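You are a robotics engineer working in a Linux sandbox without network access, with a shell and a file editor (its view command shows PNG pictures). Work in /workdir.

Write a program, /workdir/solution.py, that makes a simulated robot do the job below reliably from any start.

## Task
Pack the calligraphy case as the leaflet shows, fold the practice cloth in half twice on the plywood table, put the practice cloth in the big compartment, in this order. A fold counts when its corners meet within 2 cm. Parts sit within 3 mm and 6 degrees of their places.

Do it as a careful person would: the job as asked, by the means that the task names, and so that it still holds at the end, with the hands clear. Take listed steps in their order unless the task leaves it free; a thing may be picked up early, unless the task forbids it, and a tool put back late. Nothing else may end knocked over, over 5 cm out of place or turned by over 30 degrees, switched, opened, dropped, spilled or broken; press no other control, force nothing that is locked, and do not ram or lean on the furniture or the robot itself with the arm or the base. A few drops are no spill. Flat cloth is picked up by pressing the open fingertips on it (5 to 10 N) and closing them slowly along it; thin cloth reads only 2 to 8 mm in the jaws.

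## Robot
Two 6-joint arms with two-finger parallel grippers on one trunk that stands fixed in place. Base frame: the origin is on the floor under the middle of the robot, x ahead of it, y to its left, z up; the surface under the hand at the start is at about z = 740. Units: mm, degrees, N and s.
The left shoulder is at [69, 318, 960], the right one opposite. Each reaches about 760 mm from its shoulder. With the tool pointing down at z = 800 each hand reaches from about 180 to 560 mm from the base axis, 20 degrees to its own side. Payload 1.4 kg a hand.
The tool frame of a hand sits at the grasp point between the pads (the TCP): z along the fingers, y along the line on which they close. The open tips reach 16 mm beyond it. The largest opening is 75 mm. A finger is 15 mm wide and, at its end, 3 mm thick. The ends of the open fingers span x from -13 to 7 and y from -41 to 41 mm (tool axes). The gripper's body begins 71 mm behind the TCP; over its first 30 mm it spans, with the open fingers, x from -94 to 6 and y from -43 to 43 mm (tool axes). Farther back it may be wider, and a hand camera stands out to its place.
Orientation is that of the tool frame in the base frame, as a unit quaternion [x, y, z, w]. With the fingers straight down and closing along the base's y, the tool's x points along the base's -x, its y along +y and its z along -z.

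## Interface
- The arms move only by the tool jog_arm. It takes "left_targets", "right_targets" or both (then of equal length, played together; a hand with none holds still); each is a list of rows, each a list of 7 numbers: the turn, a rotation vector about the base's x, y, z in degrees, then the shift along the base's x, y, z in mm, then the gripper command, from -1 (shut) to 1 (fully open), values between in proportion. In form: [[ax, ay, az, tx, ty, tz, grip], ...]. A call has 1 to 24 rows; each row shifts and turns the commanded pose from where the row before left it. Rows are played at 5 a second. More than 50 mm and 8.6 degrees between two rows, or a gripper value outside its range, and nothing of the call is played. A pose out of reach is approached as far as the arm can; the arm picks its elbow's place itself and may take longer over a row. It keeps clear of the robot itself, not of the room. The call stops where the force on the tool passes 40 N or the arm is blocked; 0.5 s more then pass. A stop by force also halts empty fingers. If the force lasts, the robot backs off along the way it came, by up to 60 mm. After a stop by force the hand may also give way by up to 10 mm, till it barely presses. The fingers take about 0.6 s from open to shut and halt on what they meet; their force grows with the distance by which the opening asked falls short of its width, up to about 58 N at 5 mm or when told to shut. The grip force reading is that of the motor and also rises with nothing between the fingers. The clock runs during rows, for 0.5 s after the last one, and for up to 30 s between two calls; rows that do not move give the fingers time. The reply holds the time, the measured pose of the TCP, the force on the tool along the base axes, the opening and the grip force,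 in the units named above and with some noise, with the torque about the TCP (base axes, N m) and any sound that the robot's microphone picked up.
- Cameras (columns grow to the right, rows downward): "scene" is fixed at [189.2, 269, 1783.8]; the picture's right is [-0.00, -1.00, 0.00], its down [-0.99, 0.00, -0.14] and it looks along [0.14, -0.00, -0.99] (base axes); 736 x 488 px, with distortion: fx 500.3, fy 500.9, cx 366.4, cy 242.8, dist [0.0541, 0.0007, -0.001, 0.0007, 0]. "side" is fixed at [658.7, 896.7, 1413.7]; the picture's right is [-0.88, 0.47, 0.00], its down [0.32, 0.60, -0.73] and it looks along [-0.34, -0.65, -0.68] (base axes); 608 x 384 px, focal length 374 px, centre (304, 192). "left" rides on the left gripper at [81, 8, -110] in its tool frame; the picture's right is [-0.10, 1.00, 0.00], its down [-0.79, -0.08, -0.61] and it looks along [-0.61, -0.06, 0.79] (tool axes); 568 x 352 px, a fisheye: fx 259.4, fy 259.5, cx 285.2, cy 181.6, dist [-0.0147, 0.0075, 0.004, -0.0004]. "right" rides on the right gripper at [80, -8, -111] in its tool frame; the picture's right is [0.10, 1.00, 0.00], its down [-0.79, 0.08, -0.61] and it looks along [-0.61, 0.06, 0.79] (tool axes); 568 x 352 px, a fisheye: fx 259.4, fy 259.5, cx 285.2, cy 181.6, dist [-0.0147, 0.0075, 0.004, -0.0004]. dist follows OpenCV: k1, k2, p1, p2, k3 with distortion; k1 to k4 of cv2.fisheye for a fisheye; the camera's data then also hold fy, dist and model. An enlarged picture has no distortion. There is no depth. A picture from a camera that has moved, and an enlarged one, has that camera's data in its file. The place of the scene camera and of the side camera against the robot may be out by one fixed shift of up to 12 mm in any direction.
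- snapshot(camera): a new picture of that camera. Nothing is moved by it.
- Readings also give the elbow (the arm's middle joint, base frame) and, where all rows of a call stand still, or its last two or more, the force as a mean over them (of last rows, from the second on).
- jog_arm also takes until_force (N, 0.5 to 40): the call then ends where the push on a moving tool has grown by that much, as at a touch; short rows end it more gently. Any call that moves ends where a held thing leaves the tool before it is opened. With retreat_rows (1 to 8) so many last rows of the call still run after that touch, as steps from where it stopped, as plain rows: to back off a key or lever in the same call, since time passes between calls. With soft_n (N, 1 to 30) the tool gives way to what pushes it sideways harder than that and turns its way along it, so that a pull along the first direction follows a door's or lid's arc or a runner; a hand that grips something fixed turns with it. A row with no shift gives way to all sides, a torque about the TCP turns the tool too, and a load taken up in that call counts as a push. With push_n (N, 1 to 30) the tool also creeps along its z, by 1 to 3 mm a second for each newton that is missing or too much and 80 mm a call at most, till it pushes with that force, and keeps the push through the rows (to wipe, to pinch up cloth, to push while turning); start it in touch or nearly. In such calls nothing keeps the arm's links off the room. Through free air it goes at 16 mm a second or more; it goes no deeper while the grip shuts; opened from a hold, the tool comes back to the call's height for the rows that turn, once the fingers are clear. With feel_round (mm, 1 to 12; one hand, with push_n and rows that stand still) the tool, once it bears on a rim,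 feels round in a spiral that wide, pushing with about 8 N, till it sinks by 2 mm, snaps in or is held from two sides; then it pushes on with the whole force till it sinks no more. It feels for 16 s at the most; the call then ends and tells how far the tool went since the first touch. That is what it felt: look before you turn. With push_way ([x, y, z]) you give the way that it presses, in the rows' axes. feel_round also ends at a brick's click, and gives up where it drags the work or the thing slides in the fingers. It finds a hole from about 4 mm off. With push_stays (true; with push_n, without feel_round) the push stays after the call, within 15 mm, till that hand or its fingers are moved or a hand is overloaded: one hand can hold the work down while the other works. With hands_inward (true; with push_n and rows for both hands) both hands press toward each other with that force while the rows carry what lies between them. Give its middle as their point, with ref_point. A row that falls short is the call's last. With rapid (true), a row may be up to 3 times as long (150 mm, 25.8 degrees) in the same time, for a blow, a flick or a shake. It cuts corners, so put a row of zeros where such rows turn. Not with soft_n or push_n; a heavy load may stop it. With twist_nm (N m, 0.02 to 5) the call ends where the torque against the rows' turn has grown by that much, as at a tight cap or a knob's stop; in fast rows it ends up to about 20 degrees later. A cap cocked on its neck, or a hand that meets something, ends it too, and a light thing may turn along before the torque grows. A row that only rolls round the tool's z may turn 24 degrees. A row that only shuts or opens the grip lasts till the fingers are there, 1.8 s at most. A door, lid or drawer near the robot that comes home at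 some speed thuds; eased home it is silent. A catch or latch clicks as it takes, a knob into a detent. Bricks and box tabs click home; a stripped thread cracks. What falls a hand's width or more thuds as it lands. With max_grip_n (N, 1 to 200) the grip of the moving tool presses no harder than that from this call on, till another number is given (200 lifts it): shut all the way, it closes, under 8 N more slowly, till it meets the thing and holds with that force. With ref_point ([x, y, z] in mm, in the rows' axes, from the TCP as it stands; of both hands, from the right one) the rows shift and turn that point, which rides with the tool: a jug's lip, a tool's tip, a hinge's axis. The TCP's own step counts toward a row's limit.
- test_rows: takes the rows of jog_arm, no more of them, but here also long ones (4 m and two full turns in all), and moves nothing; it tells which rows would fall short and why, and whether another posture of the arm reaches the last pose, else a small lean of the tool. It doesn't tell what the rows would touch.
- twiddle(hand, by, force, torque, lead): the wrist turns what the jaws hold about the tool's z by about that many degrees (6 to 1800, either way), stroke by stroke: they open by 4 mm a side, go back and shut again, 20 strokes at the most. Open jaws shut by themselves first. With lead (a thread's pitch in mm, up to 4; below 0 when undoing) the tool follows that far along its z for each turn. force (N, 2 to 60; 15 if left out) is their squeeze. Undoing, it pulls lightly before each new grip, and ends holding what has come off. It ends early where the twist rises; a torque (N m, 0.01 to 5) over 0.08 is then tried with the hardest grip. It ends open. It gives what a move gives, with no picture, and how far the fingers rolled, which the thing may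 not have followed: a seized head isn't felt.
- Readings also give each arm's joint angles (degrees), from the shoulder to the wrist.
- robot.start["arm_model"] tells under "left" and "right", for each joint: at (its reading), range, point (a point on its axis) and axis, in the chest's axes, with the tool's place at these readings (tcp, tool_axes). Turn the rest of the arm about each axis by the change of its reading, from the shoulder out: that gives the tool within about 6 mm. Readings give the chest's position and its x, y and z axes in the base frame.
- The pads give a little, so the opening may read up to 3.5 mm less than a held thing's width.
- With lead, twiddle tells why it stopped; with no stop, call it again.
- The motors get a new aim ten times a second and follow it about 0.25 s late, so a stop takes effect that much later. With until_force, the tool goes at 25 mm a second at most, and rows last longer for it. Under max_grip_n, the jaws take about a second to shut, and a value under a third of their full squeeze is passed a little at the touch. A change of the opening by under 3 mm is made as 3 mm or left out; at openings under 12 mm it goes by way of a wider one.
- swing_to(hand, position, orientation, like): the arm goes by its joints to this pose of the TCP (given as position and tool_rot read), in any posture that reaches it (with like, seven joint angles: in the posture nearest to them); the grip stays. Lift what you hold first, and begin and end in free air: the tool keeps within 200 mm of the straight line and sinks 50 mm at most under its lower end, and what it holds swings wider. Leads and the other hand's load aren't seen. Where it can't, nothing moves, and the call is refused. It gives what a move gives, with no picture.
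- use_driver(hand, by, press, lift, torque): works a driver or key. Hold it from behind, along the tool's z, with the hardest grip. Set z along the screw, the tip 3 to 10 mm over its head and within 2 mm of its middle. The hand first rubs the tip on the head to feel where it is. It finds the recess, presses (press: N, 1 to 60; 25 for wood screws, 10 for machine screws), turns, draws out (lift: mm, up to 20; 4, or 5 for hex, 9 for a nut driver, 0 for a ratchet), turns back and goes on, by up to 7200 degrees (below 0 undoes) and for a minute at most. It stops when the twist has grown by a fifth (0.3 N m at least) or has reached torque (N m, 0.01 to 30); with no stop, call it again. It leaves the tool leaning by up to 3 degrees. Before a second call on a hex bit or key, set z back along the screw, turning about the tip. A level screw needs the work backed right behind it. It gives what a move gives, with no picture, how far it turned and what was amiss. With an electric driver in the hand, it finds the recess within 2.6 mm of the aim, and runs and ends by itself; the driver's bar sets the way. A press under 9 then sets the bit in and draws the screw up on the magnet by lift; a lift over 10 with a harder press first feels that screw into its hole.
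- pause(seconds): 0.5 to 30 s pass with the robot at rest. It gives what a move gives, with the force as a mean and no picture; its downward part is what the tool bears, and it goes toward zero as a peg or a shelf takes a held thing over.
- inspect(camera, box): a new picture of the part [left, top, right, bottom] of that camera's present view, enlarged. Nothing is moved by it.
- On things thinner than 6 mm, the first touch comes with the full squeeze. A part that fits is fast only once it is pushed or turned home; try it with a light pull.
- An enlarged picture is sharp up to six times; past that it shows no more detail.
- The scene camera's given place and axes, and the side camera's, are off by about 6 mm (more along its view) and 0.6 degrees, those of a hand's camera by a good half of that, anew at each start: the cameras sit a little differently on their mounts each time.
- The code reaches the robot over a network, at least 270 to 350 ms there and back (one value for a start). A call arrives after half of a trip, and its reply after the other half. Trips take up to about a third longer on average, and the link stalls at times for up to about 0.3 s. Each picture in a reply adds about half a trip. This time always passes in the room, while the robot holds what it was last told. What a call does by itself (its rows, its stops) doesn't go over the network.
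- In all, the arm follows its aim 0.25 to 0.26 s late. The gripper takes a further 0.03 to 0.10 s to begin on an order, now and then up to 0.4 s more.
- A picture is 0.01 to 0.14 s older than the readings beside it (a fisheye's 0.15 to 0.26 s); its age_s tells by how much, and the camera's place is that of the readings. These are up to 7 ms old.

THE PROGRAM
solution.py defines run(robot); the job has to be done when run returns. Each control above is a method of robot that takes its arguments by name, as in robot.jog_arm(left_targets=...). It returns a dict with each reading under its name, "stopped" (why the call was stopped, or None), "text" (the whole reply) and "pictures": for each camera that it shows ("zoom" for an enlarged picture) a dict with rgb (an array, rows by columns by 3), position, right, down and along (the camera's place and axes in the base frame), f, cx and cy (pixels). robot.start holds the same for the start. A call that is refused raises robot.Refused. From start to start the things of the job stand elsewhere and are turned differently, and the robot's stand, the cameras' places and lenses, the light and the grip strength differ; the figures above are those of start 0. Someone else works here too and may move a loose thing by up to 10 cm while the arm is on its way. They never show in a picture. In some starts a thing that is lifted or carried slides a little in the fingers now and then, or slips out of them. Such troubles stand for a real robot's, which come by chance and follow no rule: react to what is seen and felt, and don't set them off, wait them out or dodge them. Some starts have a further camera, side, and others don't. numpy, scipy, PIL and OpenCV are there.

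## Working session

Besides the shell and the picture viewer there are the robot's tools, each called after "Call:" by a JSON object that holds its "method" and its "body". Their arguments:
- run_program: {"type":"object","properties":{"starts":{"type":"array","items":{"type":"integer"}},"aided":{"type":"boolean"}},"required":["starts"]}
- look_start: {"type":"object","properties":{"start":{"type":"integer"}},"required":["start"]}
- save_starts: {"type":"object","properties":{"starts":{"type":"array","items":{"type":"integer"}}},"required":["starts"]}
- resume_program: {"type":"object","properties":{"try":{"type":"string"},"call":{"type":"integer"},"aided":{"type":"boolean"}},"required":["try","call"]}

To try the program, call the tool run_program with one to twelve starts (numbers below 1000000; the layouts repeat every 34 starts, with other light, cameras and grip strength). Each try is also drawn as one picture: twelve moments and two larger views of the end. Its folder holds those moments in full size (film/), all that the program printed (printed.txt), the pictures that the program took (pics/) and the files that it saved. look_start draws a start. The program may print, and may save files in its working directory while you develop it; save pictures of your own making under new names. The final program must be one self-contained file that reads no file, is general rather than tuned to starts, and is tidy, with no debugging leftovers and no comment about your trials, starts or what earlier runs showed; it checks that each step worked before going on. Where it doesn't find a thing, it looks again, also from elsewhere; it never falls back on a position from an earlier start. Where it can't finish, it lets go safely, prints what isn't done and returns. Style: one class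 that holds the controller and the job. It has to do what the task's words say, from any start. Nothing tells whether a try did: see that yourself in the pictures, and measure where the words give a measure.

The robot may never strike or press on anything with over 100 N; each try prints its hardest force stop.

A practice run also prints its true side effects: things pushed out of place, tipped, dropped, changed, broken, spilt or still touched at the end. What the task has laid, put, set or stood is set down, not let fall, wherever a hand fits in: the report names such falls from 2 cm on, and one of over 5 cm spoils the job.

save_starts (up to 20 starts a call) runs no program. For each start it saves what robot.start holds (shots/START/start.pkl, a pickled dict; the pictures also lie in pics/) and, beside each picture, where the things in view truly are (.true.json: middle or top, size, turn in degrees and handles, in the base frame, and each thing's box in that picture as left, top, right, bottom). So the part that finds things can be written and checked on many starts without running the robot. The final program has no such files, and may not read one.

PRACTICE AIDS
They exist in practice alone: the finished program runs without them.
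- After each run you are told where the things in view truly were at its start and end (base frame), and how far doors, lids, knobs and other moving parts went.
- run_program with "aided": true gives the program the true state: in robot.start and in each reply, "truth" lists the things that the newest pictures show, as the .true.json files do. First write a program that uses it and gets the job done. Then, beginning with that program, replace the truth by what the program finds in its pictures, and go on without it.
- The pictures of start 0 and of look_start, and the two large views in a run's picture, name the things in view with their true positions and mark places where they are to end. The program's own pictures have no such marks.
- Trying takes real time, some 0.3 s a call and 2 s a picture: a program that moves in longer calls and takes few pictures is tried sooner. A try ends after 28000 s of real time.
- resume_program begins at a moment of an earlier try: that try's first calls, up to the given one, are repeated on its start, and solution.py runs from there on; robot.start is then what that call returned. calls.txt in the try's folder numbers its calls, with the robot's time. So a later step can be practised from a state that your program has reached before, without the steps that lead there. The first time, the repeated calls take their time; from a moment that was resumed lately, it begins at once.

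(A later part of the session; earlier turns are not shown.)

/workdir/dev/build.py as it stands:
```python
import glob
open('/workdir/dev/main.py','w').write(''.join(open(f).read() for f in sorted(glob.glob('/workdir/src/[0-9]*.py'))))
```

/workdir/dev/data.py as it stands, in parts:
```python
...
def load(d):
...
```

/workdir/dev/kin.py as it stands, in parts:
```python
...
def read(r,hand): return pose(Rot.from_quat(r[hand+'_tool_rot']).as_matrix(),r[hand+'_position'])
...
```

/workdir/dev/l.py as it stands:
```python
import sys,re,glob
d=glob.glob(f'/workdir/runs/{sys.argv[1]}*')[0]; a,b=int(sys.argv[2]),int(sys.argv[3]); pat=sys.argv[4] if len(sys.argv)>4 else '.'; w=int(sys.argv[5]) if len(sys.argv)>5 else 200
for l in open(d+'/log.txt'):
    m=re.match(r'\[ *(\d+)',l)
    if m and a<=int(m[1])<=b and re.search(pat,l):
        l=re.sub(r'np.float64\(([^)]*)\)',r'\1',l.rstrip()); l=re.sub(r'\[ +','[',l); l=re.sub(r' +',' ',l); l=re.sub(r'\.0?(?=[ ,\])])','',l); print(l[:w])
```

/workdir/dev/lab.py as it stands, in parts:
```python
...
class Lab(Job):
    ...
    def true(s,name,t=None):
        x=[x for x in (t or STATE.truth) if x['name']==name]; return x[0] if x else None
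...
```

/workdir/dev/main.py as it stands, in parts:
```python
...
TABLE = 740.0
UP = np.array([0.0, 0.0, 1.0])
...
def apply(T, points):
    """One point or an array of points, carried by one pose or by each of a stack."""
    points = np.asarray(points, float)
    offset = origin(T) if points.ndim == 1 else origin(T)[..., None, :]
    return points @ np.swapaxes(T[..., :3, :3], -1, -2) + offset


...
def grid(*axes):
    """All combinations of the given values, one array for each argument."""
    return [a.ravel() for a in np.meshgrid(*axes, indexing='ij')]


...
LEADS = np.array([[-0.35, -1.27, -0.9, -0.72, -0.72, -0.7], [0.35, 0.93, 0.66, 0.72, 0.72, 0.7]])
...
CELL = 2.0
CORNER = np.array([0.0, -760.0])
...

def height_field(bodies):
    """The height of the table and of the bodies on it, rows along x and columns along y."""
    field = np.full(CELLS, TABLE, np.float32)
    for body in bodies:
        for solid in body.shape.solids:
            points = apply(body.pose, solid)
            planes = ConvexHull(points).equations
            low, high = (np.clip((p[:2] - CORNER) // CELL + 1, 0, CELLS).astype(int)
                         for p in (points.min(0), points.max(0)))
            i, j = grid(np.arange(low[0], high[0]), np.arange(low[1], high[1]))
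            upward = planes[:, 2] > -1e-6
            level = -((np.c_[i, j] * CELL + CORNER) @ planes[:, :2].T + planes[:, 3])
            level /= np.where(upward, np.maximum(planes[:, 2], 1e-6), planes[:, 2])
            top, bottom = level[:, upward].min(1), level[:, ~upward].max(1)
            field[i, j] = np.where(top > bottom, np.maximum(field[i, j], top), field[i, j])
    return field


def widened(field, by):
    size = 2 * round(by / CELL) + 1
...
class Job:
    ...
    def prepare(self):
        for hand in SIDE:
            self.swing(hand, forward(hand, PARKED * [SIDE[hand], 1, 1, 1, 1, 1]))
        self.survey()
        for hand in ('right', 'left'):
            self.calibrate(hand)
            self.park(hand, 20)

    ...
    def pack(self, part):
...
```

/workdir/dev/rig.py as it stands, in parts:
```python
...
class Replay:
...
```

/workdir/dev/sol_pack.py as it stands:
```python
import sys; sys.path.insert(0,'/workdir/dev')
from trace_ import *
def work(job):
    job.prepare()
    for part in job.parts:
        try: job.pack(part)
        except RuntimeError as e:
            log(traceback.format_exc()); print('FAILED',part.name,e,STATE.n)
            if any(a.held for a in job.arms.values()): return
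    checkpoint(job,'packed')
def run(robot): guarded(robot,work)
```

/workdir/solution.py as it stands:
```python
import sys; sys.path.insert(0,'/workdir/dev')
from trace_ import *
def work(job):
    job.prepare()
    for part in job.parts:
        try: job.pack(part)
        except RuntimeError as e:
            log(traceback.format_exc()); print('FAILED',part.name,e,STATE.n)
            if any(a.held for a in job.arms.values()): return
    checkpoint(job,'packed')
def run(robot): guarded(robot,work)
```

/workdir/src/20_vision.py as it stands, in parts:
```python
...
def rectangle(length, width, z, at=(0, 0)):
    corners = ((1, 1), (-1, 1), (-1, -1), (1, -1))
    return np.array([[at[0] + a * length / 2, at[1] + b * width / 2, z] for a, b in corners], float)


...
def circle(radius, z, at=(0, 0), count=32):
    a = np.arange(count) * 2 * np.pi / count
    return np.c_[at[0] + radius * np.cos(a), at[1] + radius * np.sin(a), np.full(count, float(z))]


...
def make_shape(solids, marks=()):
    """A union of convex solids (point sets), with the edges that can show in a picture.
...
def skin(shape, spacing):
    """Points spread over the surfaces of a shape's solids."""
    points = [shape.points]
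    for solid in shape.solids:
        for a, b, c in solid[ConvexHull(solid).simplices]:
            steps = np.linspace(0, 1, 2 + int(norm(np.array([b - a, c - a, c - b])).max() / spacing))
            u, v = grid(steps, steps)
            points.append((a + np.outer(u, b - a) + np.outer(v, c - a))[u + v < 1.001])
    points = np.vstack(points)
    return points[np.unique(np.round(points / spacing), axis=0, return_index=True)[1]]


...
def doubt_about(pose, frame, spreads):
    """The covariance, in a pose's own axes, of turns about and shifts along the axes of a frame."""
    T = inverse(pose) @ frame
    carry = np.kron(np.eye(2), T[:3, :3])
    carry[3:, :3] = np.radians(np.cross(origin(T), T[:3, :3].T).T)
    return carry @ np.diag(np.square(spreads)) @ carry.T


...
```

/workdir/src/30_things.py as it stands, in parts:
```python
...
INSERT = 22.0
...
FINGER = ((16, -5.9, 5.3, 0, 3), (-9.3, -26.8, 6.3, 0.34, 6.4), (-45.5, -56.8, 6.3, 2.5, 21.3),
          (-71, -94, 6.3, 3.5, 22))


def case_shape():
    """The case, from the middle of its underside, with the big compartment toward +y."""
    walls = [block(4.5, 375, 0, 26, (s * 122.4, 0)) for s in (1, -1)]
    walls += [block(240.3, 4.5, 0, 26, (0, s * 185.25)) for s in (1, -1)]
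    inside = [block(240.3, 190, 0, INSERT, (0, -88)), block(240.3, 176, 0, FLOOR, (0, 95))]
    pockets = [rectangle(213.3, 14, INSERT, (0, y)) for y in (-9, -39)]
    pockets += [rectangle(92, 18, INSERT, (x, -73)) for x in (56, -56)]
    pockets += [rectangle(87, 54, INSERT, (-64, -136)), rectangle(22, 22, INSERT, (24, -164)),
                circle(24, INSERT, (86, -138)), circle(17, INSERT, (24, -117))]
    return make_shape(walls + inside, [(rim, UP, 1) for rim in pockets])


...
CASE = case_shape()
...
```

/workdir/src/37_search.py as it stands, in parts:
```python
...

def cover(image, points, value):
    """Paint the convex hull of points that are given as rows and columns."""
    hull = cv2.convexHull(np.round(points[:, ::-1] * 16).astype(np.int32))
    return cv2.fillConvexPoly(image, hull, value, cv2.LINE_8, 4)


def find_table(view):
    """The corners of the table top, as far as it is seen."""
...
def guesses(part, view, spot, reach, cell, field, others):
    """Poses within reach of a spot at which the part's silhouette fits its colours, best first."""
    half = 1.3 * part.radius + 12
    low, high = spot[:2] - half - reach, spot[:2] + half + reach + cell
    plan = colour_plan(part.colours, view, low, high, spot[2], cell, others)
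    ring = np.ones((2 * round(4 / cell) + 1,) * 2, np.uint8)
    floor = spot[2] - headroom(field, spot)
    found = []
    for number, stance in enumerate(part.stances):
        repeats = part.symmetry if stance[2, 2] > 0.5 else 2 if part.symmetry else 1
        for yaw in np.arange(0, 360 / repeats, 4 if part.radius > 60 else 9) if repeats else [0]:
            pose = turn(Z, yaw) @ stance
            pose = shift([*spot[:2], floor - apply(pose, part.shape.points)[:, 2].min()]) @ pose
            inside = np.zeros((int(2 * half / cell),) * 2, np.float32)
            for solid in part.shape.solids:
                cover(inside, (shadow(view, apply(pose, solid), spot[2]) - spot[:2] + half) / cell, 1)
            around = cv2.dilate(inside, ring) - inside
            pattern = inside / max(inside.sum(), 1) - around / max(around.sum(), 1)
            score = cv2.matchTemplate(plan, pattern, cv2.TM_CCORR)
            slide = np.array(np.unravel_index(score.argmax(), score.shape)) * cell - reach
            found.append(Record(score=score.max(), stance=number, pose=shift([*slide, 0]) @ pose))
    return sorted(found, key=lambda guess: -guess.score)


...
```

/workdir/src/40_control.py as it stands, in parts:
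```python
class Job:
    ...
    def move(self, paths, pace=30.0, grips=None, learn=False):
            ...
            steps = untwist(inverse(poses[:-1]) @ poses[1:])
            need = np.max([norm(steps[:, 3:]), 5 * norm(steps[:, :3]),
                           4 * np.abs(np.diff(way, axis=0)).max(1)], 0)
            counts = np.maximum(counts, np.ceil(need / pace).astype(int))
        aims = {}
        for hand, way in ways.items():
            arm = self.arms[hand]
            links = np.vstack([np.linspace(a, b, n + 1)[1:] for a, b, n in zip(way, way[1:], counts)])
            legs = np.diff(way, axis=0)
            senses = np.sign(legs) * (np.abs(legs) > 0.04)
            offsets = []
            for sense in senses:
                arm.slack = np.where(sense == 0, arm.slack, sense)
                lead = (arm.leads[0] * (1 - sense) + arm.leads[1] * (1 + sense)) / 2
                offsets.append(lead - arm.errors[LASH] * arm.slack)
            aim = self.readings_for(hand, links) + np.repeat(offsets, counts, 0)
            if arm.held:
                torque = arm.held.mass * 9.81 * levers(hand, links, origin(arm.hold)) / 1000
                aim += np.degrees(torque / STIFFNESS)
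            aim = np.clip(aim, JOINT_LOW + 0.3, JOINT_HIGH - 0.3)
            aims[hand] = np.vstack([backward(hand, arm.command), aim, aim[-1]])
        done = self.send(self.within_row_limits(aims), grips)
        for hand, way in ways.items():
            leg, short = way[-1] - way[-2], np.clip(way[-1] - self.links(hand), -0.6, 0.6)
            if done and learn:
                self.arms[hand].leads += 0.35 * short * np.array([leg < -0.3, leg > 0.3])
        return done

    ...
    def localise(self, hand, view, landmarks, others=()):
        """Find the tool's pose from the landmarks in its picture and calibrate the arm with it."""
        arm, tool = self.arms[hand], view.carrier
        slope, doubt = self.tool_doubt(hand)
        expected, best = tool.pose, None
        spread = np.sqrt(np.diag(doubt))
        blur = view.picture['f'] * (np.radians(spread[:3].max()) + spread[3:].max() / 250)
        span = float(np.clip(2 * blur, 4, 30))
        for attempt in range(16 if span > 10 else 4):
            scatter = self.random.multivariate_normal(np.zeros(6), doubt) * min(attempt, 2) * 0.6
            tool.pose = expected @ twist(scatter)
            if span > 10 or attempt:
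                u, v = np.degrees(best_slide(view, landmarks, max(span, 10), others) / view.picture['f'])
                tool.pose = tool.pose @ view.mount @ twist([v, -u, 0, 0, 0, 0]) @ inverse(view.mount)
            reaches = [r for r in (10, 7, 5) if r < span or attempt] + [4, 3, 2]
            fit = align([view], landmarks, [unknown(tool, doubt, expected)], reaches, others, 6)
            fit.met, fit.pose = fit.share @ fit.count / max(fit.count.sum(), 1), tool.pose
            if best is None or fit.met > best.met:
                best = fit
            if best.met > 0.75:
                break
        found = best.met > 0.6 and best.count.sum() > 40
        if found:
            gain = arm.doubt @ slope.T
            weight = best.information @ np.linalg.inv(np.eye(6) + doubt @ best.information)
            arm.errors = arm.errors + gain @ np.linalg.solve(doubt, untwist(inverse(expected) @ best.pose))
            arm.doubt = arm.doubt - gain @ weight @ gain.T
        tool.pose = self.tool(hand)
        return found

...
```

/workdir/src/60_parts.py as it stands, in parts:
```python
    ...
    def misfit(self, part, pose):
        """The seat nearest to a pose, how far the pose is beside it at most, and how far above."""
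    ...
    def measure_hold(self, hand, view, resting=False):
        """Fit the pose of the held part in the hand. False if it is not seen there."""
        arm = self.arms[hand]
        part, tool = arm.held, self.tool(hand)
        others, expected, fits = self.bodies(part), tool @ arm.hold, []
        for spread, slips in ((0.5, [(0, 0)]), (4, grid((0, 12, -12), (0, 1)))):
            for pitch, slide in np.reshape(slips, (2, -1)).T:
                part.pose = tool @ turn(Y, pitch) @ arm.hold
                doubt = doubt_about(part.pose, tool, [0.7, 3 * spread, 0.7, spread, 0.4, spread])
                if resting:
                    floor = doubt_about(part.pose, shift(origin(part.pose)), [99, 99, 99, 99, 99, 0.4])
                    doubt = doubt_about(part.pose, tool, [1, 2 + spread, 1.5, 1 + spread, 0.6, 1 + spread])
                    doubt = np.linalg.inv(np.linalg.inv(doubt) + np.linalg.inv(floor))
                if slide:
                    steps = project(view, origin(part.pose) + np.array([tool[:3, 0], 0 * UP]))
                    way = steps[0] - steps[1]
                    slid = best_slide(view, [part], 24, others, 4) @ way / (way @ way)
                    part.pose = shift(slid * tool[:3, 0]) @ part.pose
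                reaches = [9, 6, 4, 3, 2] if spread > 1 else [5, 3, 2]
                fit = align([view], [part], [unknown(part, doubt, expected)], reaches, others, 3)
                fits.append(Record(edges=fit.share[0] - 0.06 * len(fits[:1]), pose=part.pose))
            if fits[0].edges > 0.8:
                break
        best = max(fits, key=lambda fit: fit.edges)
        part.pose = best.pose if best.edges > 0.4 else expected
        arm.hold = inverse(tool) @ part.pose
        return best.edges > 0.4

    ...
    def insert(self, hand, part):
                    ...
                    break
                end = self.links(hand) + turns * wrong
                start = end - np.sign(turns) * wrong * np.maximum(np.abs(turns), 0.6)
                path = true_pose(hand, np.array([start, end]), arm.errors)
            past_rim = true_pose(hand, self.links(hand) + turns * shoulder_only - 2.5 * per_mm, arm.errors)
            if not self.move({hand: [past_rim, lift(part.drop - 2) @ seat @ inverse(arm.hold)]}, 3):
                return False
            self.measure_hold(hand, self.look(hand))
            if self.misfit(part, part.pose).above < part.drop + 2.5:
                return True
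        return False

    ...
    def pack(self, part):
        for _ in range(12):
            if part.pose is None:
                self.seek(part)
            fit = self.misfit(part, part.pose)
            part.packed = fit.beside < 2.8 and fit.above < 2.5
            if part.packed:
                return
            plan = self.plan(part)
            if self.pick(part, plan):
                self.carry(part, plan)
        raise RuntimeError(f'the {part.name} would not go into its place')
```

```bash
cd /workdir; python dev/l.py 015_start35 83 160 'hold|recog|PICK|INSERT|PACKED|PLAN|STOP' 260 | sed -e 's/cpu [0-9.]*//' 
```

```text
[83 125] hold right True [132] [0.97] change [-0.04 -0.56 -0.05 -0.46 0.06 -0.05]  true [([404, -161, 750], -90, 90)] est [407.6 -162.3 750.2] yaw -0.6 lean 0.5
[83 125] PICK beige brush True gap 10.7
[86 131] hold right True [132] [0.98] change [0.03 0.08 0.11 -0.01 -0.07 -0.04] beside 1.01 above 32.6 off [0.15 0.45 -0.5 -0.26 0.03 31.76]  true [([401, -299, 795], -91, 91)] est [404.1 -300.1 794.8] yaw -0.8 lean 0.5
[88 134] hold right True [132] [0.98] change [-0.05 -0.03 -0.07 -0.01 0.08 -0.01] beside 3.28 above 14.3 off [-0.1 -1.22 -0.18 3.12 -0.18 12.05]  true [([404, -299, 775], -90, 89)] est [407.5 -300.4 775 ] yaw -0.5 lean 1.2
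[90 137] hold right True [132] [0.95] change [-0.01 0.01 -0.03 -0 0.02 -0 ] beside 3.31 above 14.6 off [0.07 -1.26 -0.18 3.15 -0.24 12.31]  true [([404, -299, 775], -90, 89)] est [407.5 -300.4 775.3] yaw -0.5 lean 1.3
[92 139] hold right True [132] [0.96] change [0 0.01 -0.01 -0 -0 0 ] beside 3.48 above 14.5 off [0.07 -1.26 -0.21 3.32 -0.32 12.22]  true [([404, -299, 775], -90, 89)] est [407.7 -300.5 775.2] yaw -0.5 lean 1.3
[94 142] hold right True [131] [0.97] change [0.01 -0.11 0.06 -0.02 -0.02 0.04] beside 3.97 above 6.5 off [-0.15 -0.77 0.23 3.82 -0.23 5.06]  true [([405, -299, 768], -90, 90)] est [408.2 -300.4 768.1] yaw -0.1 lean 0.8
[94 142] INSERT beige brush True
[97 146] recognise beige brush merit 0.92 [(0.94, 0.28), (0.87, 0.29), (0.77, 0.29), (0.74, 0.28), (0.44, 0.15)] [405 -300.6 767.9] yaw -0.3 lean 0.1 moved [0.7 -0.4 4.9] true [([405, -299, 763], -90, 90)]
[97 146] PLAN beige brush right grasp [-8 0 11.5] cost 0 tool [397 -301 779] tilt 0 q [0 36 16 -51 0 -0]
[99 150] recognise beige brush merit 0.80 [(0.75, 0.3), (0.75, 0.3), (0.84, 0.3), (0.72, 0.29)] [404.9 -300.8 767.9] yaw 0 lean 0 moved [-0.2 -0.2 0.1] true [([405, -299, 763], -90, 90)]
[104 158] hold right True [126] [0.97] change [0.16 -3.02 0.61 -0.53 -0.28 0.05]  true [([405, -300, 763], -90, 90)] est [405 -301.6 768.3] yaw -0.8 lean 3.0
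[104 158] PICK beige brush True gap 10.4
[107 162] hold right True [125] [0.94] change [0.05 -0.38 -0.12 -0.07 -0.04 0.04] beside 2.22 above 39.8 off [-0.19 -1.34 0.01 1.48 -1.46 37.4 ]  true [([406, -300, 795], -90, 92)] est [405.9 -301.6 800.4] yaw -0.3 lean 1.3
[109 166] hold right True [122] [0.99] change [-0 -0.15 -0.08 -0.02 0.05 0.08] beside 4.01 above 14.5 off [-0.01 -1.61 0.04 3.8 0.26 11.58]  true [([408, -298, 770], -90, 92)] est [408.2 -299.9 774.6] yaw -0.3 lean 1.6
[111 168] hold right True [121] [0.95] change [0.04 -1.44 -0.06 -0.27 0 -0.02] beside 2.01 above 8.9 off [-0 -1.87 0.1 1.75 0.24 5.52]  true [([406, -298, 764], -90, 90)] est [406.1 -299.9 768.5] yaw -0.2 lean 1.9
[113 172] hold right True [120] [0.98] change [0.04 -1.1 0.19 -0.21 -0.06 0.02] beside 3.13 above 14.9 off [-0.07 -2.2 -0.2 2.81 -0.56 10.88]  true [([406, -299, 769], -90, 91)] est [407.2 -300.8 773.9] yaw -0.5 lean 2.2
[115 175] hold right True [116] [1] change [0.02 -1.31 -0.01 -0.25 0.03 -0.02] beside 1.49 above 8.1 off [-0.04 -1.5 -0.14 1.16 -0.55 5.37]  true [([404, -299, 764], -90, 90)] est [405.5 -300.7 768.4] yaw -0.4 lean 1.5
[118 178] hold right True [114] [1] change [0 -0.96 -0.03 -0.19 0.06 -0 ] beside 5.67 above 15.6 off [0.37 -2.29 0.09 5.32 -0.49 11.42]  true [([408, -299, 770], -90, 91)] est [409.7 -300.7 774.4] yaw -0.2 lean 2.3
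[120 181] hold right True [113] [1] change [0 -0.74 0.01 -0.16 0.04 -0.01] beside 4.23 above 16.6 off [0.43 -2.65 0.02 3.81 -0.53 11.79]  true [([406, -299, 771], -90, 91)] est [408.2 -300.7 774.8] yaw -0.3 lean 2.7
[122 184] hold right True [112] [1] change [0.06 -1.07 -0.08 -0.22 -0.02 -0.04] beside 1.46 above 9 off [-0.02 -1.56 0.1 1.19 -0.24 6.14]  true [([404, -299, 766], -90, 91)] est [405.6 -300.4 769.1] yaw -0.2 lean 1.6
[124 187] hold right True [112] [1] change [0.02 -0.08 -0.05 -0.02 0 0.02] beside 3.44 above 13.9 off [0.02 -1.35 0.02 3.25 0.38 11.37]  true [([406, -298, 771], -90, 91)] est [407.6 -299.8 774.4] yaw -0.3 lean 1.4
[126 190] hold right True [109] [1] change [0.05 -1.14 -0.11 -0.23 0.02 -0.06] beside 1.54 above 7.4 off [0.04 -1.45 0.12 1.34 0.31 4.74]  true [([403, -298, 764], -90, 90)] est [405.7 -299.9 767.7] yaw -0.2 lean 1.5
[128 193] hold right True [109] [1] change [-0.02 -0.38 0.07 -0.08 0.03 0.01] beside 2.83 above 13.6 off [-0.2 -1.22 -0.22 2.65 -0.02 11.36]  true [([405, -299, 771], -90, 91)] est [407 -300.2 774.4] yaw -0.5 lean 1.2
[130 195] hold right True [109] [1] change [0 -0.17 -0.01 -0.04 0.02 0.02] beside 3.20 above 14 off [-0.12 -1.41 -0.28 2.99 -0.35 11.43]  true [([405, -299, 771], -90, 91)] est [407.4 -300.5 774.4] yaw -0.6 lean 1.4
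[132 198] hold right True [110] [1] change [0.03 -0.56 0.11 -0.12 -0.06 0.01] beside 0.61 above 7.9 off [-0.19 -0.56 -0.17 0.44 -0.1 6.85]  true [([402, -299, 767], -90, 92)] est [404.8 -300.3 769.9] yaw -0.5 lean 0.6
[132 198] INSERT beige brush False
[135 203] hold right True [110] [0.98] change [0.01 0.33 0.04 0.06 -0.03 0.06] beside 71.57 above 12.1 off [0.19 -0.09 1.07 2.1 69.57 11.96]  true [([404, -229, 771], -89, 93)] est [406.8 -230.6 775 ] yaw 0.8 lean 0.2
[142 216] recognise beige brush merit 0.88 [(0.94, 0.25), (0.89, 0.25), (0.94, 0.25), (0.79, 0.24), (0.41, 0.12)] [407.3 -232.2 750 ] yaw -0.2 lean 0 moved [0.8 -1.3 -2.8] true [([404, -231, 750], -90, 90)]
[142 216] PLAN beige brush right grasp [-8 0 11.5] cost 0 tool [399 -232 761] tilt 0 q [10 40 14 -54 0 -11]
[144 219] recognise beige brush merit 0.93 [(0.97, 0.26), (0.97, 0.26), (0.98, 0.26), (0.79, 0.25), (0.36, 0.1)] [407.4 -232.2 750 ] yaw -0.3 lean 0.1 moved [0 0 -0] true [([404, -231, 750], -90, 90)]
[149 226] hold right True [126] [0.96] change [-0 -0.05 0.02 0.27 0.03 0.05]  true [([404, -231, 750], -90, 90)] est [406.6 -233 750.4] yaw -0.3 lean 0.1
[149 226] PICK beige brush True gap 10.7
[152 232] hold right True [130] [0.97] change [0.02 0.1 0.04 0.01 -0.03 0 ] beside 1.62 above 33 off [-0.01 0.1 -0.66 0.62 0.26 32.77]  true [([402, -299, 795], -91, 90)] est [405 -299.9 795.8] yaw -1 lean 0.1
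[154 235] hold right True [126] [0.96] change [-0.03 -0.28 -0.05 -0 0.09 0.13] beside 3.79 above 14.1 off [0.27 -1.44 0.15 3.59 -0.15 11.42]  true [([405, -299, 774], -90, 89)] est [408 -300.3 774.4] yaw -0.2 lean 1.5
[156 238] hold right True [129] [1] change [0.07 -0.18 0.05 -0 -0.1 0.14] beside 0.79 above 4.2 off [-0.07 -0.16 -0.26 -0.18 -0.29 3.88]  true [([401, -299, 767], -90, 90)] est [404.2 -300.5 766.9] yaw -0.6 lean 0.2
[156 238] INSERT beige brush True
[159 243] recognise beige brush merit 0.95 [(0.81, 0.3), (0.96, 0.29), (0.82, 0.31), (0.81, 0.31)] [404.6 -300.5 762.8] yaw -0.6 lean 0.9 moved [0.2 -0.4 -0.2] true [([401, -299, 763], -90, 90)]
[159 243] PACKED beige brush beside 0.90 above 1.45
[159 243] PLAN brown brush left grasp [-14.1 0 12.4] cost 0 tool [407 387 776] tilt 23 q [16 24 39 -84 -6 -15]
```

```bash
cd /workdir; python dev/l.py 015_start35 86 97 'move|aim|localise' 200 | sed -e 's/cpu [0-9.]*//'; python dev/l.py 015_start35 152 157 'move|aim|localise' 200 | sed -e 's/cpu [0-9.]*//'; cat dev/fr.py | head -30
```

```text
[86 131] localise right True tries 1 [585 3] [0.97 1 ] corr [0.01 -0.14 0.01 -0.91 -0.54 -0.13] sd [0.22 0.28 0.3 1.33 0.9 0.8 ] 
[87 134] move right to [401.4 -300.1 788.1] err [0.1 0.4 0.8] [-0 -0.2 -0.2] lead [0.3 1.1 0.5 -0.6 -0.7 -0.5] gap 10.7
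[88 134] localise right True tries 1 [527 0] [0.95 0 ] corr [0.1 0.18 0.15 0.83 -0.32 0.25] sd [0.21 0.18 0.23 0.77 0.77 0.56] 
[88 134] aim mm [8.07 -0.88 0.38 0.37]
[89 137] move right to [401.5 -300.3 788.5] err [-0.3 -0.1 0.6] [0.2 0.1 -0.1] lead [0.1 -0.1 -0.1 -0.9 -0.1 0 ] gap 10.7
[90 137] localise right True tries 1 [561 0] [0.88 0 ] corr [0 0.06 -0.02 0.21 0.33 0.23] sd [0.06 0.09 0.09 0.31 0.2 0.18] 
[90 137] aim mm [8.35 -0.99 0.42 0.37]
[91 139] move right to [401.6 -300.5 788.7] err [-0.6 0.2 0.1] [0 0.2 -0 ] lead [-0 -0.3 -0 -1 0 0.1] gap 10.7
[92 139] localise right True tries 1 [558 0] [0.89 0 ] corr [0.02 0.02 -0.03 0 0.28 0.13] sd [0.06 0.09 0.08 0.29 0.18 0.18] 
[92 139] aim mm [8.28 -0.78 0.51 0.43]
[93 142] move right to [397.8 -300.2 779.2] err [3.3 0.5 2.3] [-0.2 -0.7 0.2] lead [0.2 0.1 -0.6 -0.7 -0.5 0.7] gap 10.7
[94 142] localise right True tries 1 [523 0] [0.91 0 ] corr [0.06 -0.04 -0 -0.31 -0.53 -0.12] sd [0.1 0.15 0.18 0.74 0.39 0.37] 
[96 146] move right to [403.2 -300.2 826.5] err [-0.3 0.3 -0.3] [0.1 0 0 ] lead [0 -1.3 -1 0.8 -0.1 0 ] gap 35.8
[97 146] localise right True tries 1 [726 8] [0.93 1 ] corr [0.06 -0.09 -0.07 -0.46 -0.45 -0.05] sd [0.15 0.22 0.2 0.94 0.57 0.56] 
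[97 146] recognise beige brush merit 0.92 [(0.94, 0.28), (0.87, 0.29), (0.77, 0.29), (0.74, 0.28), (0.44, 0.15)] [405 -300.6 767.9] yaw -0.3 lean 0.1 moved [0.7 -0.4 4.9] true [([405, -299, 763], -90,
[152 232] localise right True tries 1 [597 3] [0.97 1 ] corr [-0.01 0.02 0.15 0.09 -0.52 -0.16] sd [0.18 0.22 0.24 0.98 0.7 0.58] 
[153 235] move right to [399.8 -300.1 785.9] err [0 0 0.2] [0.1 0.1 0.1] lead [0.3 1.1 0.6 -0.9 -0.8 -0.6] gap 10.7
[154 235] localise right True tries 1 [549 1] [0.91 1 ] corr [-0.03 -0.03 0.01 -0.17 -0.06 -0.07] sd [0.13 0.16 0.17 0.71 0.5 0.42] 
[154 235] aim mm [7.46 -0.06 0.07 -0.27]
[155 238] move right to [396.2 -300.2 777.2] err [-0 0.2 1.8] [-0 -0 -0.3] lead [0.3 1.4 -0.9 -0.3 -0.7 -0.2] gap 10.7
[156 238] localise right True tries 1 [535 0] [0.92 0 ] corr [0.02 0.03 0.03 0.14 -0.13 0.13] sd [0.1 0.13 0.13 0.57 0.36 0.32] 
from rig import *
def tracks(d):
    """per jog call: hand, command joint rows, q before, q after"""
    C=calls(d); cmd={h:Job.read_pose(C[0][2],h) for h in SIDE}; q={h:backward(h,cmd[h]) for h in SIDE}; out=[]; n=0; tb=0
    for name,kw,r in C[1:]:
        if isinstance(r,str): continue
        n+=1
        if 'left_position' not in r: continue
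        now={h:backward(h,Job.read_pose(r,h)) for h in SIDE}
        if name=='swing_to':
            T=shift(kw['position']); T[:3,:3]=Rotation.from_quat(kw['orientation']).as_matrix(); cmd[kw['hand']]=T
        if name=='jog_arm':
            for h in SIDE:
                if h+'_targets' in kw:
                    P=[cmd[h]]
                    for row in kw[h+'_targets']:
                        T=twist(np.r_[row[:3],0,0,0])@P[-1]; T[:3,3]=origin(P[-1])+row[3:6]; P.append(T)
                    cmd[h]=P[-1]
                    if r['stopped'] or 'out of reach' in r['text']: cmd[h]=forward(h,now[h])
                    else: out.append(Record(n=n,hand=h,c=backward(h,np.array(P)),q0=q[h],q1=now[h],gap=r[h+'_finger_gap'],dt=r['time_s']-tb,kw=kw))
        q=now; tb=r['time_s']
    return out
if __name__=='__main__':
    T=tracks('/workdir/runs/013_start1')
    for t in T:
        if t.hand=='right' and (549<=t.n<=561 or 611<=t.n<=623 or 365<=t.n<=379):
            c=t.c; k=np.argmax(origin(forward('right',c))[:,2])
            print(t.n,len(c)-1,k,f'{t.dt:.1f}','up',(c[k]-t.q0).round(1),'down',(c[-1]-c[k]).round(1),'lead',(c[-1]-t.q1).round(2))
```

```bash
cd /workdir; python dev/l.py 015_start2 50 131 'hold|recog|PICK|INSERT|PACKED|PLAN|STOP' 250 | sed -e 's/cpu [0-9.]*//' -e 's/change \[[^]]*\]//' ; grep -m1 case runs/015_start2/log.txt; python - <<'E'
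import json,glob
j=json.load(open(glob.glob('/workdir/shots/2/*scene*.true.json')[0])) if glob.glob('/workdir/shots/2/*scene*.true.json') else None
t=j if isinstance(j,list) else j.get('things')
for x in t:
    if 'case' in x['name'] or 'place' in x['name']: print(x)
E
```

```text
[54 72] PLAN beige brush left grasp [-8 0 11.5] cost 0 tool [409 534 775] tilt 0 q [32 49 -7 -42 0 -31]
[56 75] recognise beige brush merit 0.91 [(0.94, 0.28), (0.93, 0.28), (0.78, 0.25), (0.93, 0.28), (0.41, 0.19)] [414.2 533.7 764 ] yaw 0 lean 0 moved [-2.8 -0.6 -0 ] true [([413, 528, 764], -90, 90)]
[61 83] hold left True [122] [0.98]   true [([413, 527, 764], -90, 90)] est [414.3 533.9 763.6] yaw 0 lean 0.4
[61 83] PICK beige brush True gap 10.8
[66 95] hold left True [118] [0.98]   true [([394, -93, 772], -61, 90)] est [400.1 -89.1 771.3] yaw 29.5 lean 0.4
[72 105] recognise beige brush merit 0.87 [(0.94, 0.23), (0.95, 0.23), (0.94, 0.23), (0.79, 0.22), (0.33, 0.06)] [405.3 -89.4 749.9] yaw 30.4 lean 0.2 moved [-0.8 1 -0.2] true [([400, -93, 750], -60, 90)]
[72 105] PLAN beige brush right grasp [-8 0 11.5] cost 0 tool [398 -93 761] tilt 0 q [31 50 -6 -44 0 -0]
[75 116] recognise beige brush merit 0.87 [(0.96, 0.2), (0.97, 0.21), (0.96, 0.2), (0.84, 0.2), (0.35, 0.03)] [405.2 -89.4 749.8] yaw 30.3 lean 0.8 moved [-0.1 0 -0.1] true [([400, -93, 750], -60, 90)]
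[81 125] hold right True [117] [0.95]   true [([401, -95, 750], -60, 90)] est [405.2 -91.7 750.6] yaw 30.2 lean 0.9
[81 125] PICK beige brush True gap 10.8
[84 131] hold right True [117] [0.97]  beside 0.99 above 32 off [-0.02 0.29 0.5 0.15 -0.05 31.51]  true [([402, -199, 794], -90, 91)] est [405.7 -194.1 794.5] yaw 0.6 lean 0.3
[87 134] hold right True [118] [0.97]  beside 3.09 above 13.2 off [0.14 -1.09 -0.28 2.87 0.2 11.16]  true [([405, -199, 774], -90, 90)] est [408.4 -193.9 774.2] yaw -0.1 lean 1.1
[89 138] hold right True [119] [0.94]  beside 3.67 above 4.8 off [0.22 -0.38 0.24 3.37 0.97 4.06]  true [([406, -198, 766], -90, 90)] est [408.9 -193.1 767.1] yaw 0.4 lean 0.4
[89 138] INSERT beige brush True
[92 143] recognise beige brush merit 0.85 [(0.86, 0.29), (0.86, 0.29), (0.86, 0.29), (0.79, 0.29), (0.42, 0.17)] [406 -194.4 768 ] yaw 0.8 lean 0.1 moved [0.5 -0.3 5 ] true [([405, -198, 763], -89, 90)]
[92 143] PLAN beige brush right grasp [-8 0 11.5] cost 0 tool [398 -194 780] tilt 0 q [15 40 9 -48 1 -14]
[94 146] recognise beige brush merit 0.85 [(0.87, 0.28), (0.87, 0.28), (0.87, 0.27), (0.73, 0.26), (0.46, 0.05)] [406.2 -194.3 768 ] yaw 0.8 lean 0.5 moved [0.2 0.1 -0 ] true [([405, -198, 763], -89, 90)]
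[99 154] hold right True [120] [0.99]   true [([405, -200, 765], -90, 90)] est [405.7 -195.4 768.2] yaw 0.4 lean 0.4
[99 154] PICK beige brush True gap 10.4
[102 159] hold right True [120] [0.96]  beside 2.23 above 38.6 off [-0.25 -0.43 0.68 0.99 -0.69 37.86]  true [([406, -199, 797], -89, 90)] est [406.5 -194.8 800.9] yaw 0.8 lean 0.5
[104 162] hold right True [116] [0.99]  beside 4.19 above 14.8 off [0.53 -1.3 0.2 3.98 0.59 12.42]  true [([409, -198, 772], -89, 89)] est [409.5 -193.5 775.4] yaw 0.3 lean 1.4
[106 165] hold right True [116] [0.99]  beside 3.82 above 7.7 off [0.1 -0.8 -0.11 3.59 0.8 6.25]  true [([409, -198, 766], -90, 90)] est [409.1 -193.3 769.3] yaw 0 lean 0.8
[108 168] hold right True [116] [1]  beside 4.54 above 15 off [0.29 -1.19 -0.08 4.29 0.8 12.86]  true [([409, -198, 773], -90, 89)] est [409.8 -193.3 775.9] yaw 0.1 lean 1.2
[110 171] hold right True [116] [0.97]  beside 0.27 above 5.4 off [-0.18 -0.39 -0.09 -0.15 -0.07 4.69]  true [([405, -199, 765], -90, 90)] est [405.4 -194.2 767.7] yaw 0.1 lean 0.4
[110 171] INSERT beige brush True
[113 177] recognise beige brush merit 0.80 [(0.83, 0.27), (0.77, 0.29), (0.82, 0.27), (0.7, 0.27), (0.45, 0.1)] [405.9 -193.4 767.9] yaw 0 lean 0 moved [0.4 0.6 4.9] true [([405, -198, 763], -90, 90)]
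[113 177] PLAN beige brush right grasp [-8 0 11.5] cost 0 tool [398 -193 779] tilt 0 q [15 40 9 -49 1 -15]
[115 180] recognise beige brush merit 0.80 [(0.84, 0.26), (0.83, 0.26), (0.82, 0.26), (0.75, 0.27), (0.43, 0.13)] [405.7 -193.4 767.9] yaw 0.1 lean 0 moved [-0.2 0.1 0 ] true [([405, -198, 763], -90, 90)]
[120 189] hold right True [82] [0.96]   true [([405, -198, 763], -90, 90)] est [407.8 -193.8 768 ] yaw -0.1 lean 4.9
[120 189] PICK beige brush True gap 10.4
[123 194] hold right True [107] [0.98]  beside 2.88 above 36.8 off [-0.39 -0.61 0.03 2.76 0.59 35.65]  true [([405, -198, 794], -91, 94)] est [408.3 -193.5 798.7] yaw 0.2 lean 0.7
[125 197] hold right True [108] [0.97]  beside 4.34 above 12.4 off [0.25 -0.1 0.29 3.99 1.19 12.24]  true [([406, -197, 770], -91, 93)] est [409.5 -192.9 775.2] yaw 0.4 lean 0.3
[127 200] hold right True [105] [0.9]  beside 2.86 above 6.9 off [0.03 -1.18 -0.04 2.65 0.54 4.74]  true [([405, -198, 764], -90, 90)] est [408.2 -193.5 767.7] yaw 0.1 lean 1.2
[127 200] INSERT beige brush True
[130 206] recognise beige brush merit 0.87 [(0.83, 0.26), (0.89, 0.28), (0.89, 0.27), (0.62, 0.26), (0.47, 0.08)] [406.9 -193.2 763.2] yaw 0.2 lean 1.7 moved [1.4 0.8 0.2] true [([404, -198, 763], -90, 90)]
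[130 206] PLAN brown brush left grasp [-8 0 11.5] cost 0 tool [409 494 775] tilt 0 q [27 45 1 -45 0 -27]
[  5     4] case [   0.     -0.      0.14  405.01 -185.08  740.  ] board [  0.     0.     0.19 418.62 480.87 740.  ] [0.98 0.86] cam [-0.05  0.16 -0.06 -0.33 -0.11 -0.28]Traceback (most recent call last):
  File "<stdin>", line 3, in <module>
AttributeError: 'NoneType' object has no attribute 'get'
```

```bash
cd /workdir; python - <<'E'
import re
def sub(f,a,b,n=1):
    s=open(f).read(); assert s.count(a)>=1,(f,a); open(f,'w').write(s.replace(a,b) if n==0 else s.replace(a,b,n))
sub('src/20_vision.py','''    """Points spread over the surfaces of a shape's solids."""''','''    """Points spread over the surfaces of a shape's solids, in no order."""''')
sub('src/20_vision.py','''    return points[np.unique(np.round(points / spacing), axis=0, return_index=True)[1]]''',
'''    kept = np.unique(np.round(points / spacing), axis=0, return_index=True)[1]
    return points[np.random.default_rng(0).permutation(kept)]''')
sub('src/40_control.py','''            arm.doubt = arm.doubt - gain @ weight @ gain.T
''','''            left = arm.doubt - gain @ weight @ gain.T
            arm.doubt = (left + left.T) / 2
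''')
sub('src/40_control.py','''            senses = np.sign(legs) * (np.abs(legs) > 0.04)
            offsets = []
            for sense in senses:
                arm.slack''','''            sense, offsets = np.zeros(6), []
            for leg in np.diff(way, axis=0):
                sense = np.where(np.abs(leg) > 0.04, np.sign(leg), sense)
                arm.slack''')
sub('src/40_control.py','''            legs = np.diff(way, axis=0)
''','')
sub('src/40_control.py','''                self.arms[hand].leads += 0.35 * short * np.array([leg < -0.3, leg > 0.3])
''','''                leads = self.arms[hand].leads + 0.35 * short * np.array([leg < -0.3, leg > 0.3])
                self.arms[hand].leads = LEADS * np.clip(leads / LEADS, 0.5, 1.7)
''')
# pockets
sub('src/30_things.py','''def case_shape():''','''POCKETS = [(rectangle(213.3, 14, INSERT, (0, y)), 5) for y in (-9, -39)]
POCKETS += [(rectangle(92, 18, INSERT, (x, -73)), 6.5) for x in (56, -56)]
POCKETS += [(rectangle(87, 54, INSERT, (-64, -136)), 10), (rectangle(22, 22, INSERT, (24, -164)), 10),
            (circle(24, INSERT, (86, -138)), 10), (circle(17, INSERT, (24, -117)), 10)]


def case_shape():''')
sub('src/30_things.py','''          (-71, -94, 6.3, 3.5, 22))


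POCKETS''','''          (-71, -94, 6.3, 3.5, 22))
POCKETS''')
s=open('src/30_things.py').read()
a=s.index("    pockets = [rectangle(213.3"); b=s.index("    return make_shape(walls + inside")
s=s[:a]+s[b:]
s=s.replace("[(rim, UP, 1) for rim in pockets]","[(rim, UP, 1) for rim, _ in POCKETS]")
s=s.replace('''            field[i, j] = np.where(top > bottom, np.maximum(field[i, j], top), field[i, j])
''','''            field[i, j] = np.where(top > bottom, np.maximum(field[i, j], top), field[i, j])
        for rim, depth in POCKETS if body.shape is CASE else ():
            rim = apply(body.pose, rim + np.sign(rim - rim.mean(0)) * [1, 1, 0])
            cover(field, (rim[:, :2] - CORNER) / CELL, TABLE + INSERT - depth)
''')
s=s.replace('''def height_field(bodies):''','''def cover(image, points, value):
    """Paint the convex hull of points that are given as rows and columns."""
    hull = cv2.convexHull(np.round(points[:, ::-1] * 16).astype(np.int32))
    return cv2.fillConvexPoly(image, hull, value, cv2.LINE_8, 4)


def height_field(bodies):''')
open('src/30_things.py','w').write(s)
sub('src/37_search.py','''def cover(image, points, value):
    """Paint the convex hull of points that are given as rows and columns."""
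    hull = cv2.convexHull(np.round(points[:, ::-1] * 16).astype(np.int32))
    return cv2.fillConvexPoly(image, hull, value, cv2.LINE_8, 4)


''','')
sub('src/37_search.py','''    for number, stance in enumerate(part.stances):
        repeats''','''    for number, stance in enumerate(part.stances[:1] if part.shape.polished else part.stances):
        repeats''')
# hold
sub('src/60_parts.py','''        """Fit the pose of the held part in the hand. False if it is not seen there."""''','''        """Fit the pose of the held part in the hand. False if it is not seen there.

        A brush's pitch hardly shows, and does not count: it pivots level as it is laid down.
        """''')
sub('src/60_parts.py','''        for spread, slips in ((0.5, [(0, 0)]), (4, grid((0, 12, -12), (0, 1)))):
''','''        pitches, loose = ((0,), 0.02) if part.drop else ((0, 12, -12), 1)
        for spread, slips in ((0.5, [(0, 0)]), (4, grid(pitches, (0, 1)))):
''')
sub('src/60_parts.py','''[0.7, 3 * spread, 0.7, spread, 0.4, spread])''','''[0.7, 3 * spread * loose, 0.7, spread, 0.4, spread])''')
sub('src/60_parts.py','''doubt = doubt_about(part.pose, tool, [1, 2 + spread, 1.5, 1 + spread, 0.6, 1 + spread])''','''spreads = [1, (2 + spread) * loose, 1.5, 1 + spread, 0.6, 1 + spread]
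                    doubt = doubt_about(part.pose, tool, spreads)''')
sub('src/60_parts.py','''            if self.misfit(part, part.pose).above < part.drop + 2.5:
                return True''','''            fit = self.misfit(part, part.pose)
            if fit.above < part.drop + 2.5 and fit.beside < 2.4:
                return True''')
E
python dev/build.py; ls dev; sed -n 1,40p dev/t20.py 2>/dev/null | head -5; cat dev/world.py | head -50; cat dev/truth.py | head -40
```

```text
V.pkl
V2.pkl
__pycache__
ba.py
build.py
cam.py
colours.pkl
data.py
exp.py
fitcase.py
fr.py
kin.py
l.py
lab.py
m.py
main.py
mont.py
o.txt
o1.txt
o2.txt
rig.py
sol_pack.py
t1.py
t10.py
t11.py
t12.py
t13.py
t14.py
t15.py
t16.py
t17.py
t18.py
t19.py
t2.py
t20.py
t21.py
t22.py
t23.py
t24.py
t25.py
t26.py
t27.py
t28.py
t29.py
t3.py
t4.py
t5.py
t6.py
t7.py
t8.py
t9.py
trace_.py
truth.py
vis.py
world.py
from world import *
import data
from mont import mont
j=data.load('010_start13'); S=[v for n,v in j.views if n=='scene']; white=white_point(S[0].picture['rgb'])
P=make_parts(); ims=[]
from rig import *
from truth import truth,start
NAME={'beige writing brush':0,'brown writing brush':1,'brass paperweight':2,'seal paste pot':4,'ink stone':5,'paste pot cover':6,'ink stone cover':7,'stone seal':8,'black ink bottle':9}
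PARTS=make_parts()
def world(t,tw=np.eye(4)):
    """bodies at their true poses (lying parts may be the wrong way round)"""
    b=[x for x in t if x['name']=='calligraphy parts board'][0]; B=tw@shift([*b['centre'][:2],740])@turn(Z,(b['yaw']+45)%90-45)
    c=[x for x in t if x['name']=='big compartment'][0]; C=tw@shift([c['top'][0],c['top'][1]-95,740])
    board,rails,case=Record(shape=BOARD,pose=B),Record(shape=RAILS,pose=B),Record(shape=CASE,pose=C)
    F=height_field([board,rails,case]); P=[copy.copy(p) for p in PARTS]
    for x in t:
        if x['name'] in NAME:
            k=NAME[x['name']]; k+=P[k].pose is not None; p=P[k]; T=tw@shift(x['centre'])@turn(Z,x['yaw']+90)
            if x['tilt']>60 and k>1: T=T@p.stances[1]
            if x['tilt']>60 and k>7: T=tw@shift(x['centre'])@turn(Z,x['yaw']+90)@p.stances[1]
            p.pose=settled(p,T,F); p.true=x
    return Record(board=board,rails=rails,case=case,parts=P,field=F)
import json, glob, pickle, numpy as np
def truth(k):
    out=[]
    for c in ['scene','side','left','right']:
        try: t=json.load(open(f'/workdir/shots/{k}/pics/000_{c}.true.json'))['things']
        except FileNotFoundError: continue
        for x in t:
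            key=(x['name'],tuple(x.get('centre',x.get('top'))))
            if key not in [(y['name'],tuple(y.get('centre',y.get('top')))) for y in out]: out.append(x)
    return out
def start(k): return pickle.load(open(f'/workdir/shots/{k}/start.pkl','rb'))
```

```bash
cd /workdir; cat > dev/rp.py <<'E'
"""replay a run through the present code, as far as the calls agree"""
from trace_ import *
import tempfile; os.chdir(tempfile.mkdtemp())
robot=Replay('/workdir/runs/'+sys.argv[1],int(sys.argv[2])); job=Job(robot)
try:
    job.prepare()
    for p in job.parts: job.pack(p)
except Done as e: print('done',e)
E
timeout 500 python dev/rp.py 015_start0 30 2>&1 | grep -E "paperweight|Error|Trace|done|line" | cut -c1-250 | sed -e 's/np.float64//g'
```

```text
Traceback (most recent call last):
  File "/workdir/dev/rp.py", line 6, in <module>
  File "/workdir/dev/main.py", line 1331, in prepare
  File "/workdir/dev/rig.py", line 53, in new
  File "/workdir/dev/main.py", line 1379, in survey
  File "/workdir/dev/main.py", line 1353, in search
  File "/workdir/dev/main.py", line 839, in colour_spots
  File "/workdir/dev/main.py", line 831, in colour_plan
NameError: name 'cover' is not defined
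```

```bash
cd /workdir; python - <<'E'
s=open('src/35_ground.py').read()
s=s.replace('''            field[i, j] = np.where(top > bottom, np.maximum(field[i, j], top), field[i, j])
''','''            field[i, j] = np.where(top > bottom, np.maximum(field[i, j], top), field[i, j])
        for rim, depth in POCKETS if body.shape is CASE else ():
            rim = apply(body.pose, rim + np.sign(rim - rim.mean(0)) * [1, 1, 0])
            cover(field, (rim[:, :2] - CORNER) / CELL, TABLE + INSERT - depth)
''')
s=s.replace('''def height_field(bodies):''','''def cover(image, points, value):
    """Paint the convex hull of points that are given as rows and columns."""
    hull = cv2.convexHull(np.round(points[:, ::-1] * 16).astype(np.int32))
    return cv2.fillConvexPoly(image, hull, value, cv2.LINE_8, 4)


def height_field(bodies):''')
open('src/35_ground.py','w').write(s)
E
python dev/build.py; timeout 500 python dev/rp.py 015_start0 30 2>&1 | grep -E "paperweight|Error|Trace|done|line" | cut -c1-250 | sed -e 's/np.float64//g'
```

```text
[  9     4] recognise paperweight merit 1.30 [(0.96, 0.91), (0.7, 0.93)] [364.2 669.  749. ] yaw 174.2 lean 0.1 moved None true [([363.0, 670.0, 748.0], 84.0, 90), ([473.0, 623.0, 758.0], -90.0, 0)]
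[ 10     4] recognise paperweight merit 1.29 [(0.94, 0.93), (0.72, 0.72)] [474.6 622.2 758. ] yaw -0.7 lean 0.1 moved None true [([363.0, 670.0, 748.0], 84.0, 90), ([473.0, 623.0, 758.0], -90.0, 0)]
[ 19     4] SURVEY [('beige brush', [412.0, 577.0, 764.0]), ('brown brush', [413.0, 537.0, 764.0]), ('paperweight', [364.0, 669.0, 749.0]), ('paperweight', [475.0, 622.0, 758.0]), ('paste pot', None), ('ink stone', None), ('pot cover', None), ('stone
done (20, 'swing_to')
```

```bash
cd /workdir; cp dev/sol_pack.py solution.py
```

```text
(no output)
```

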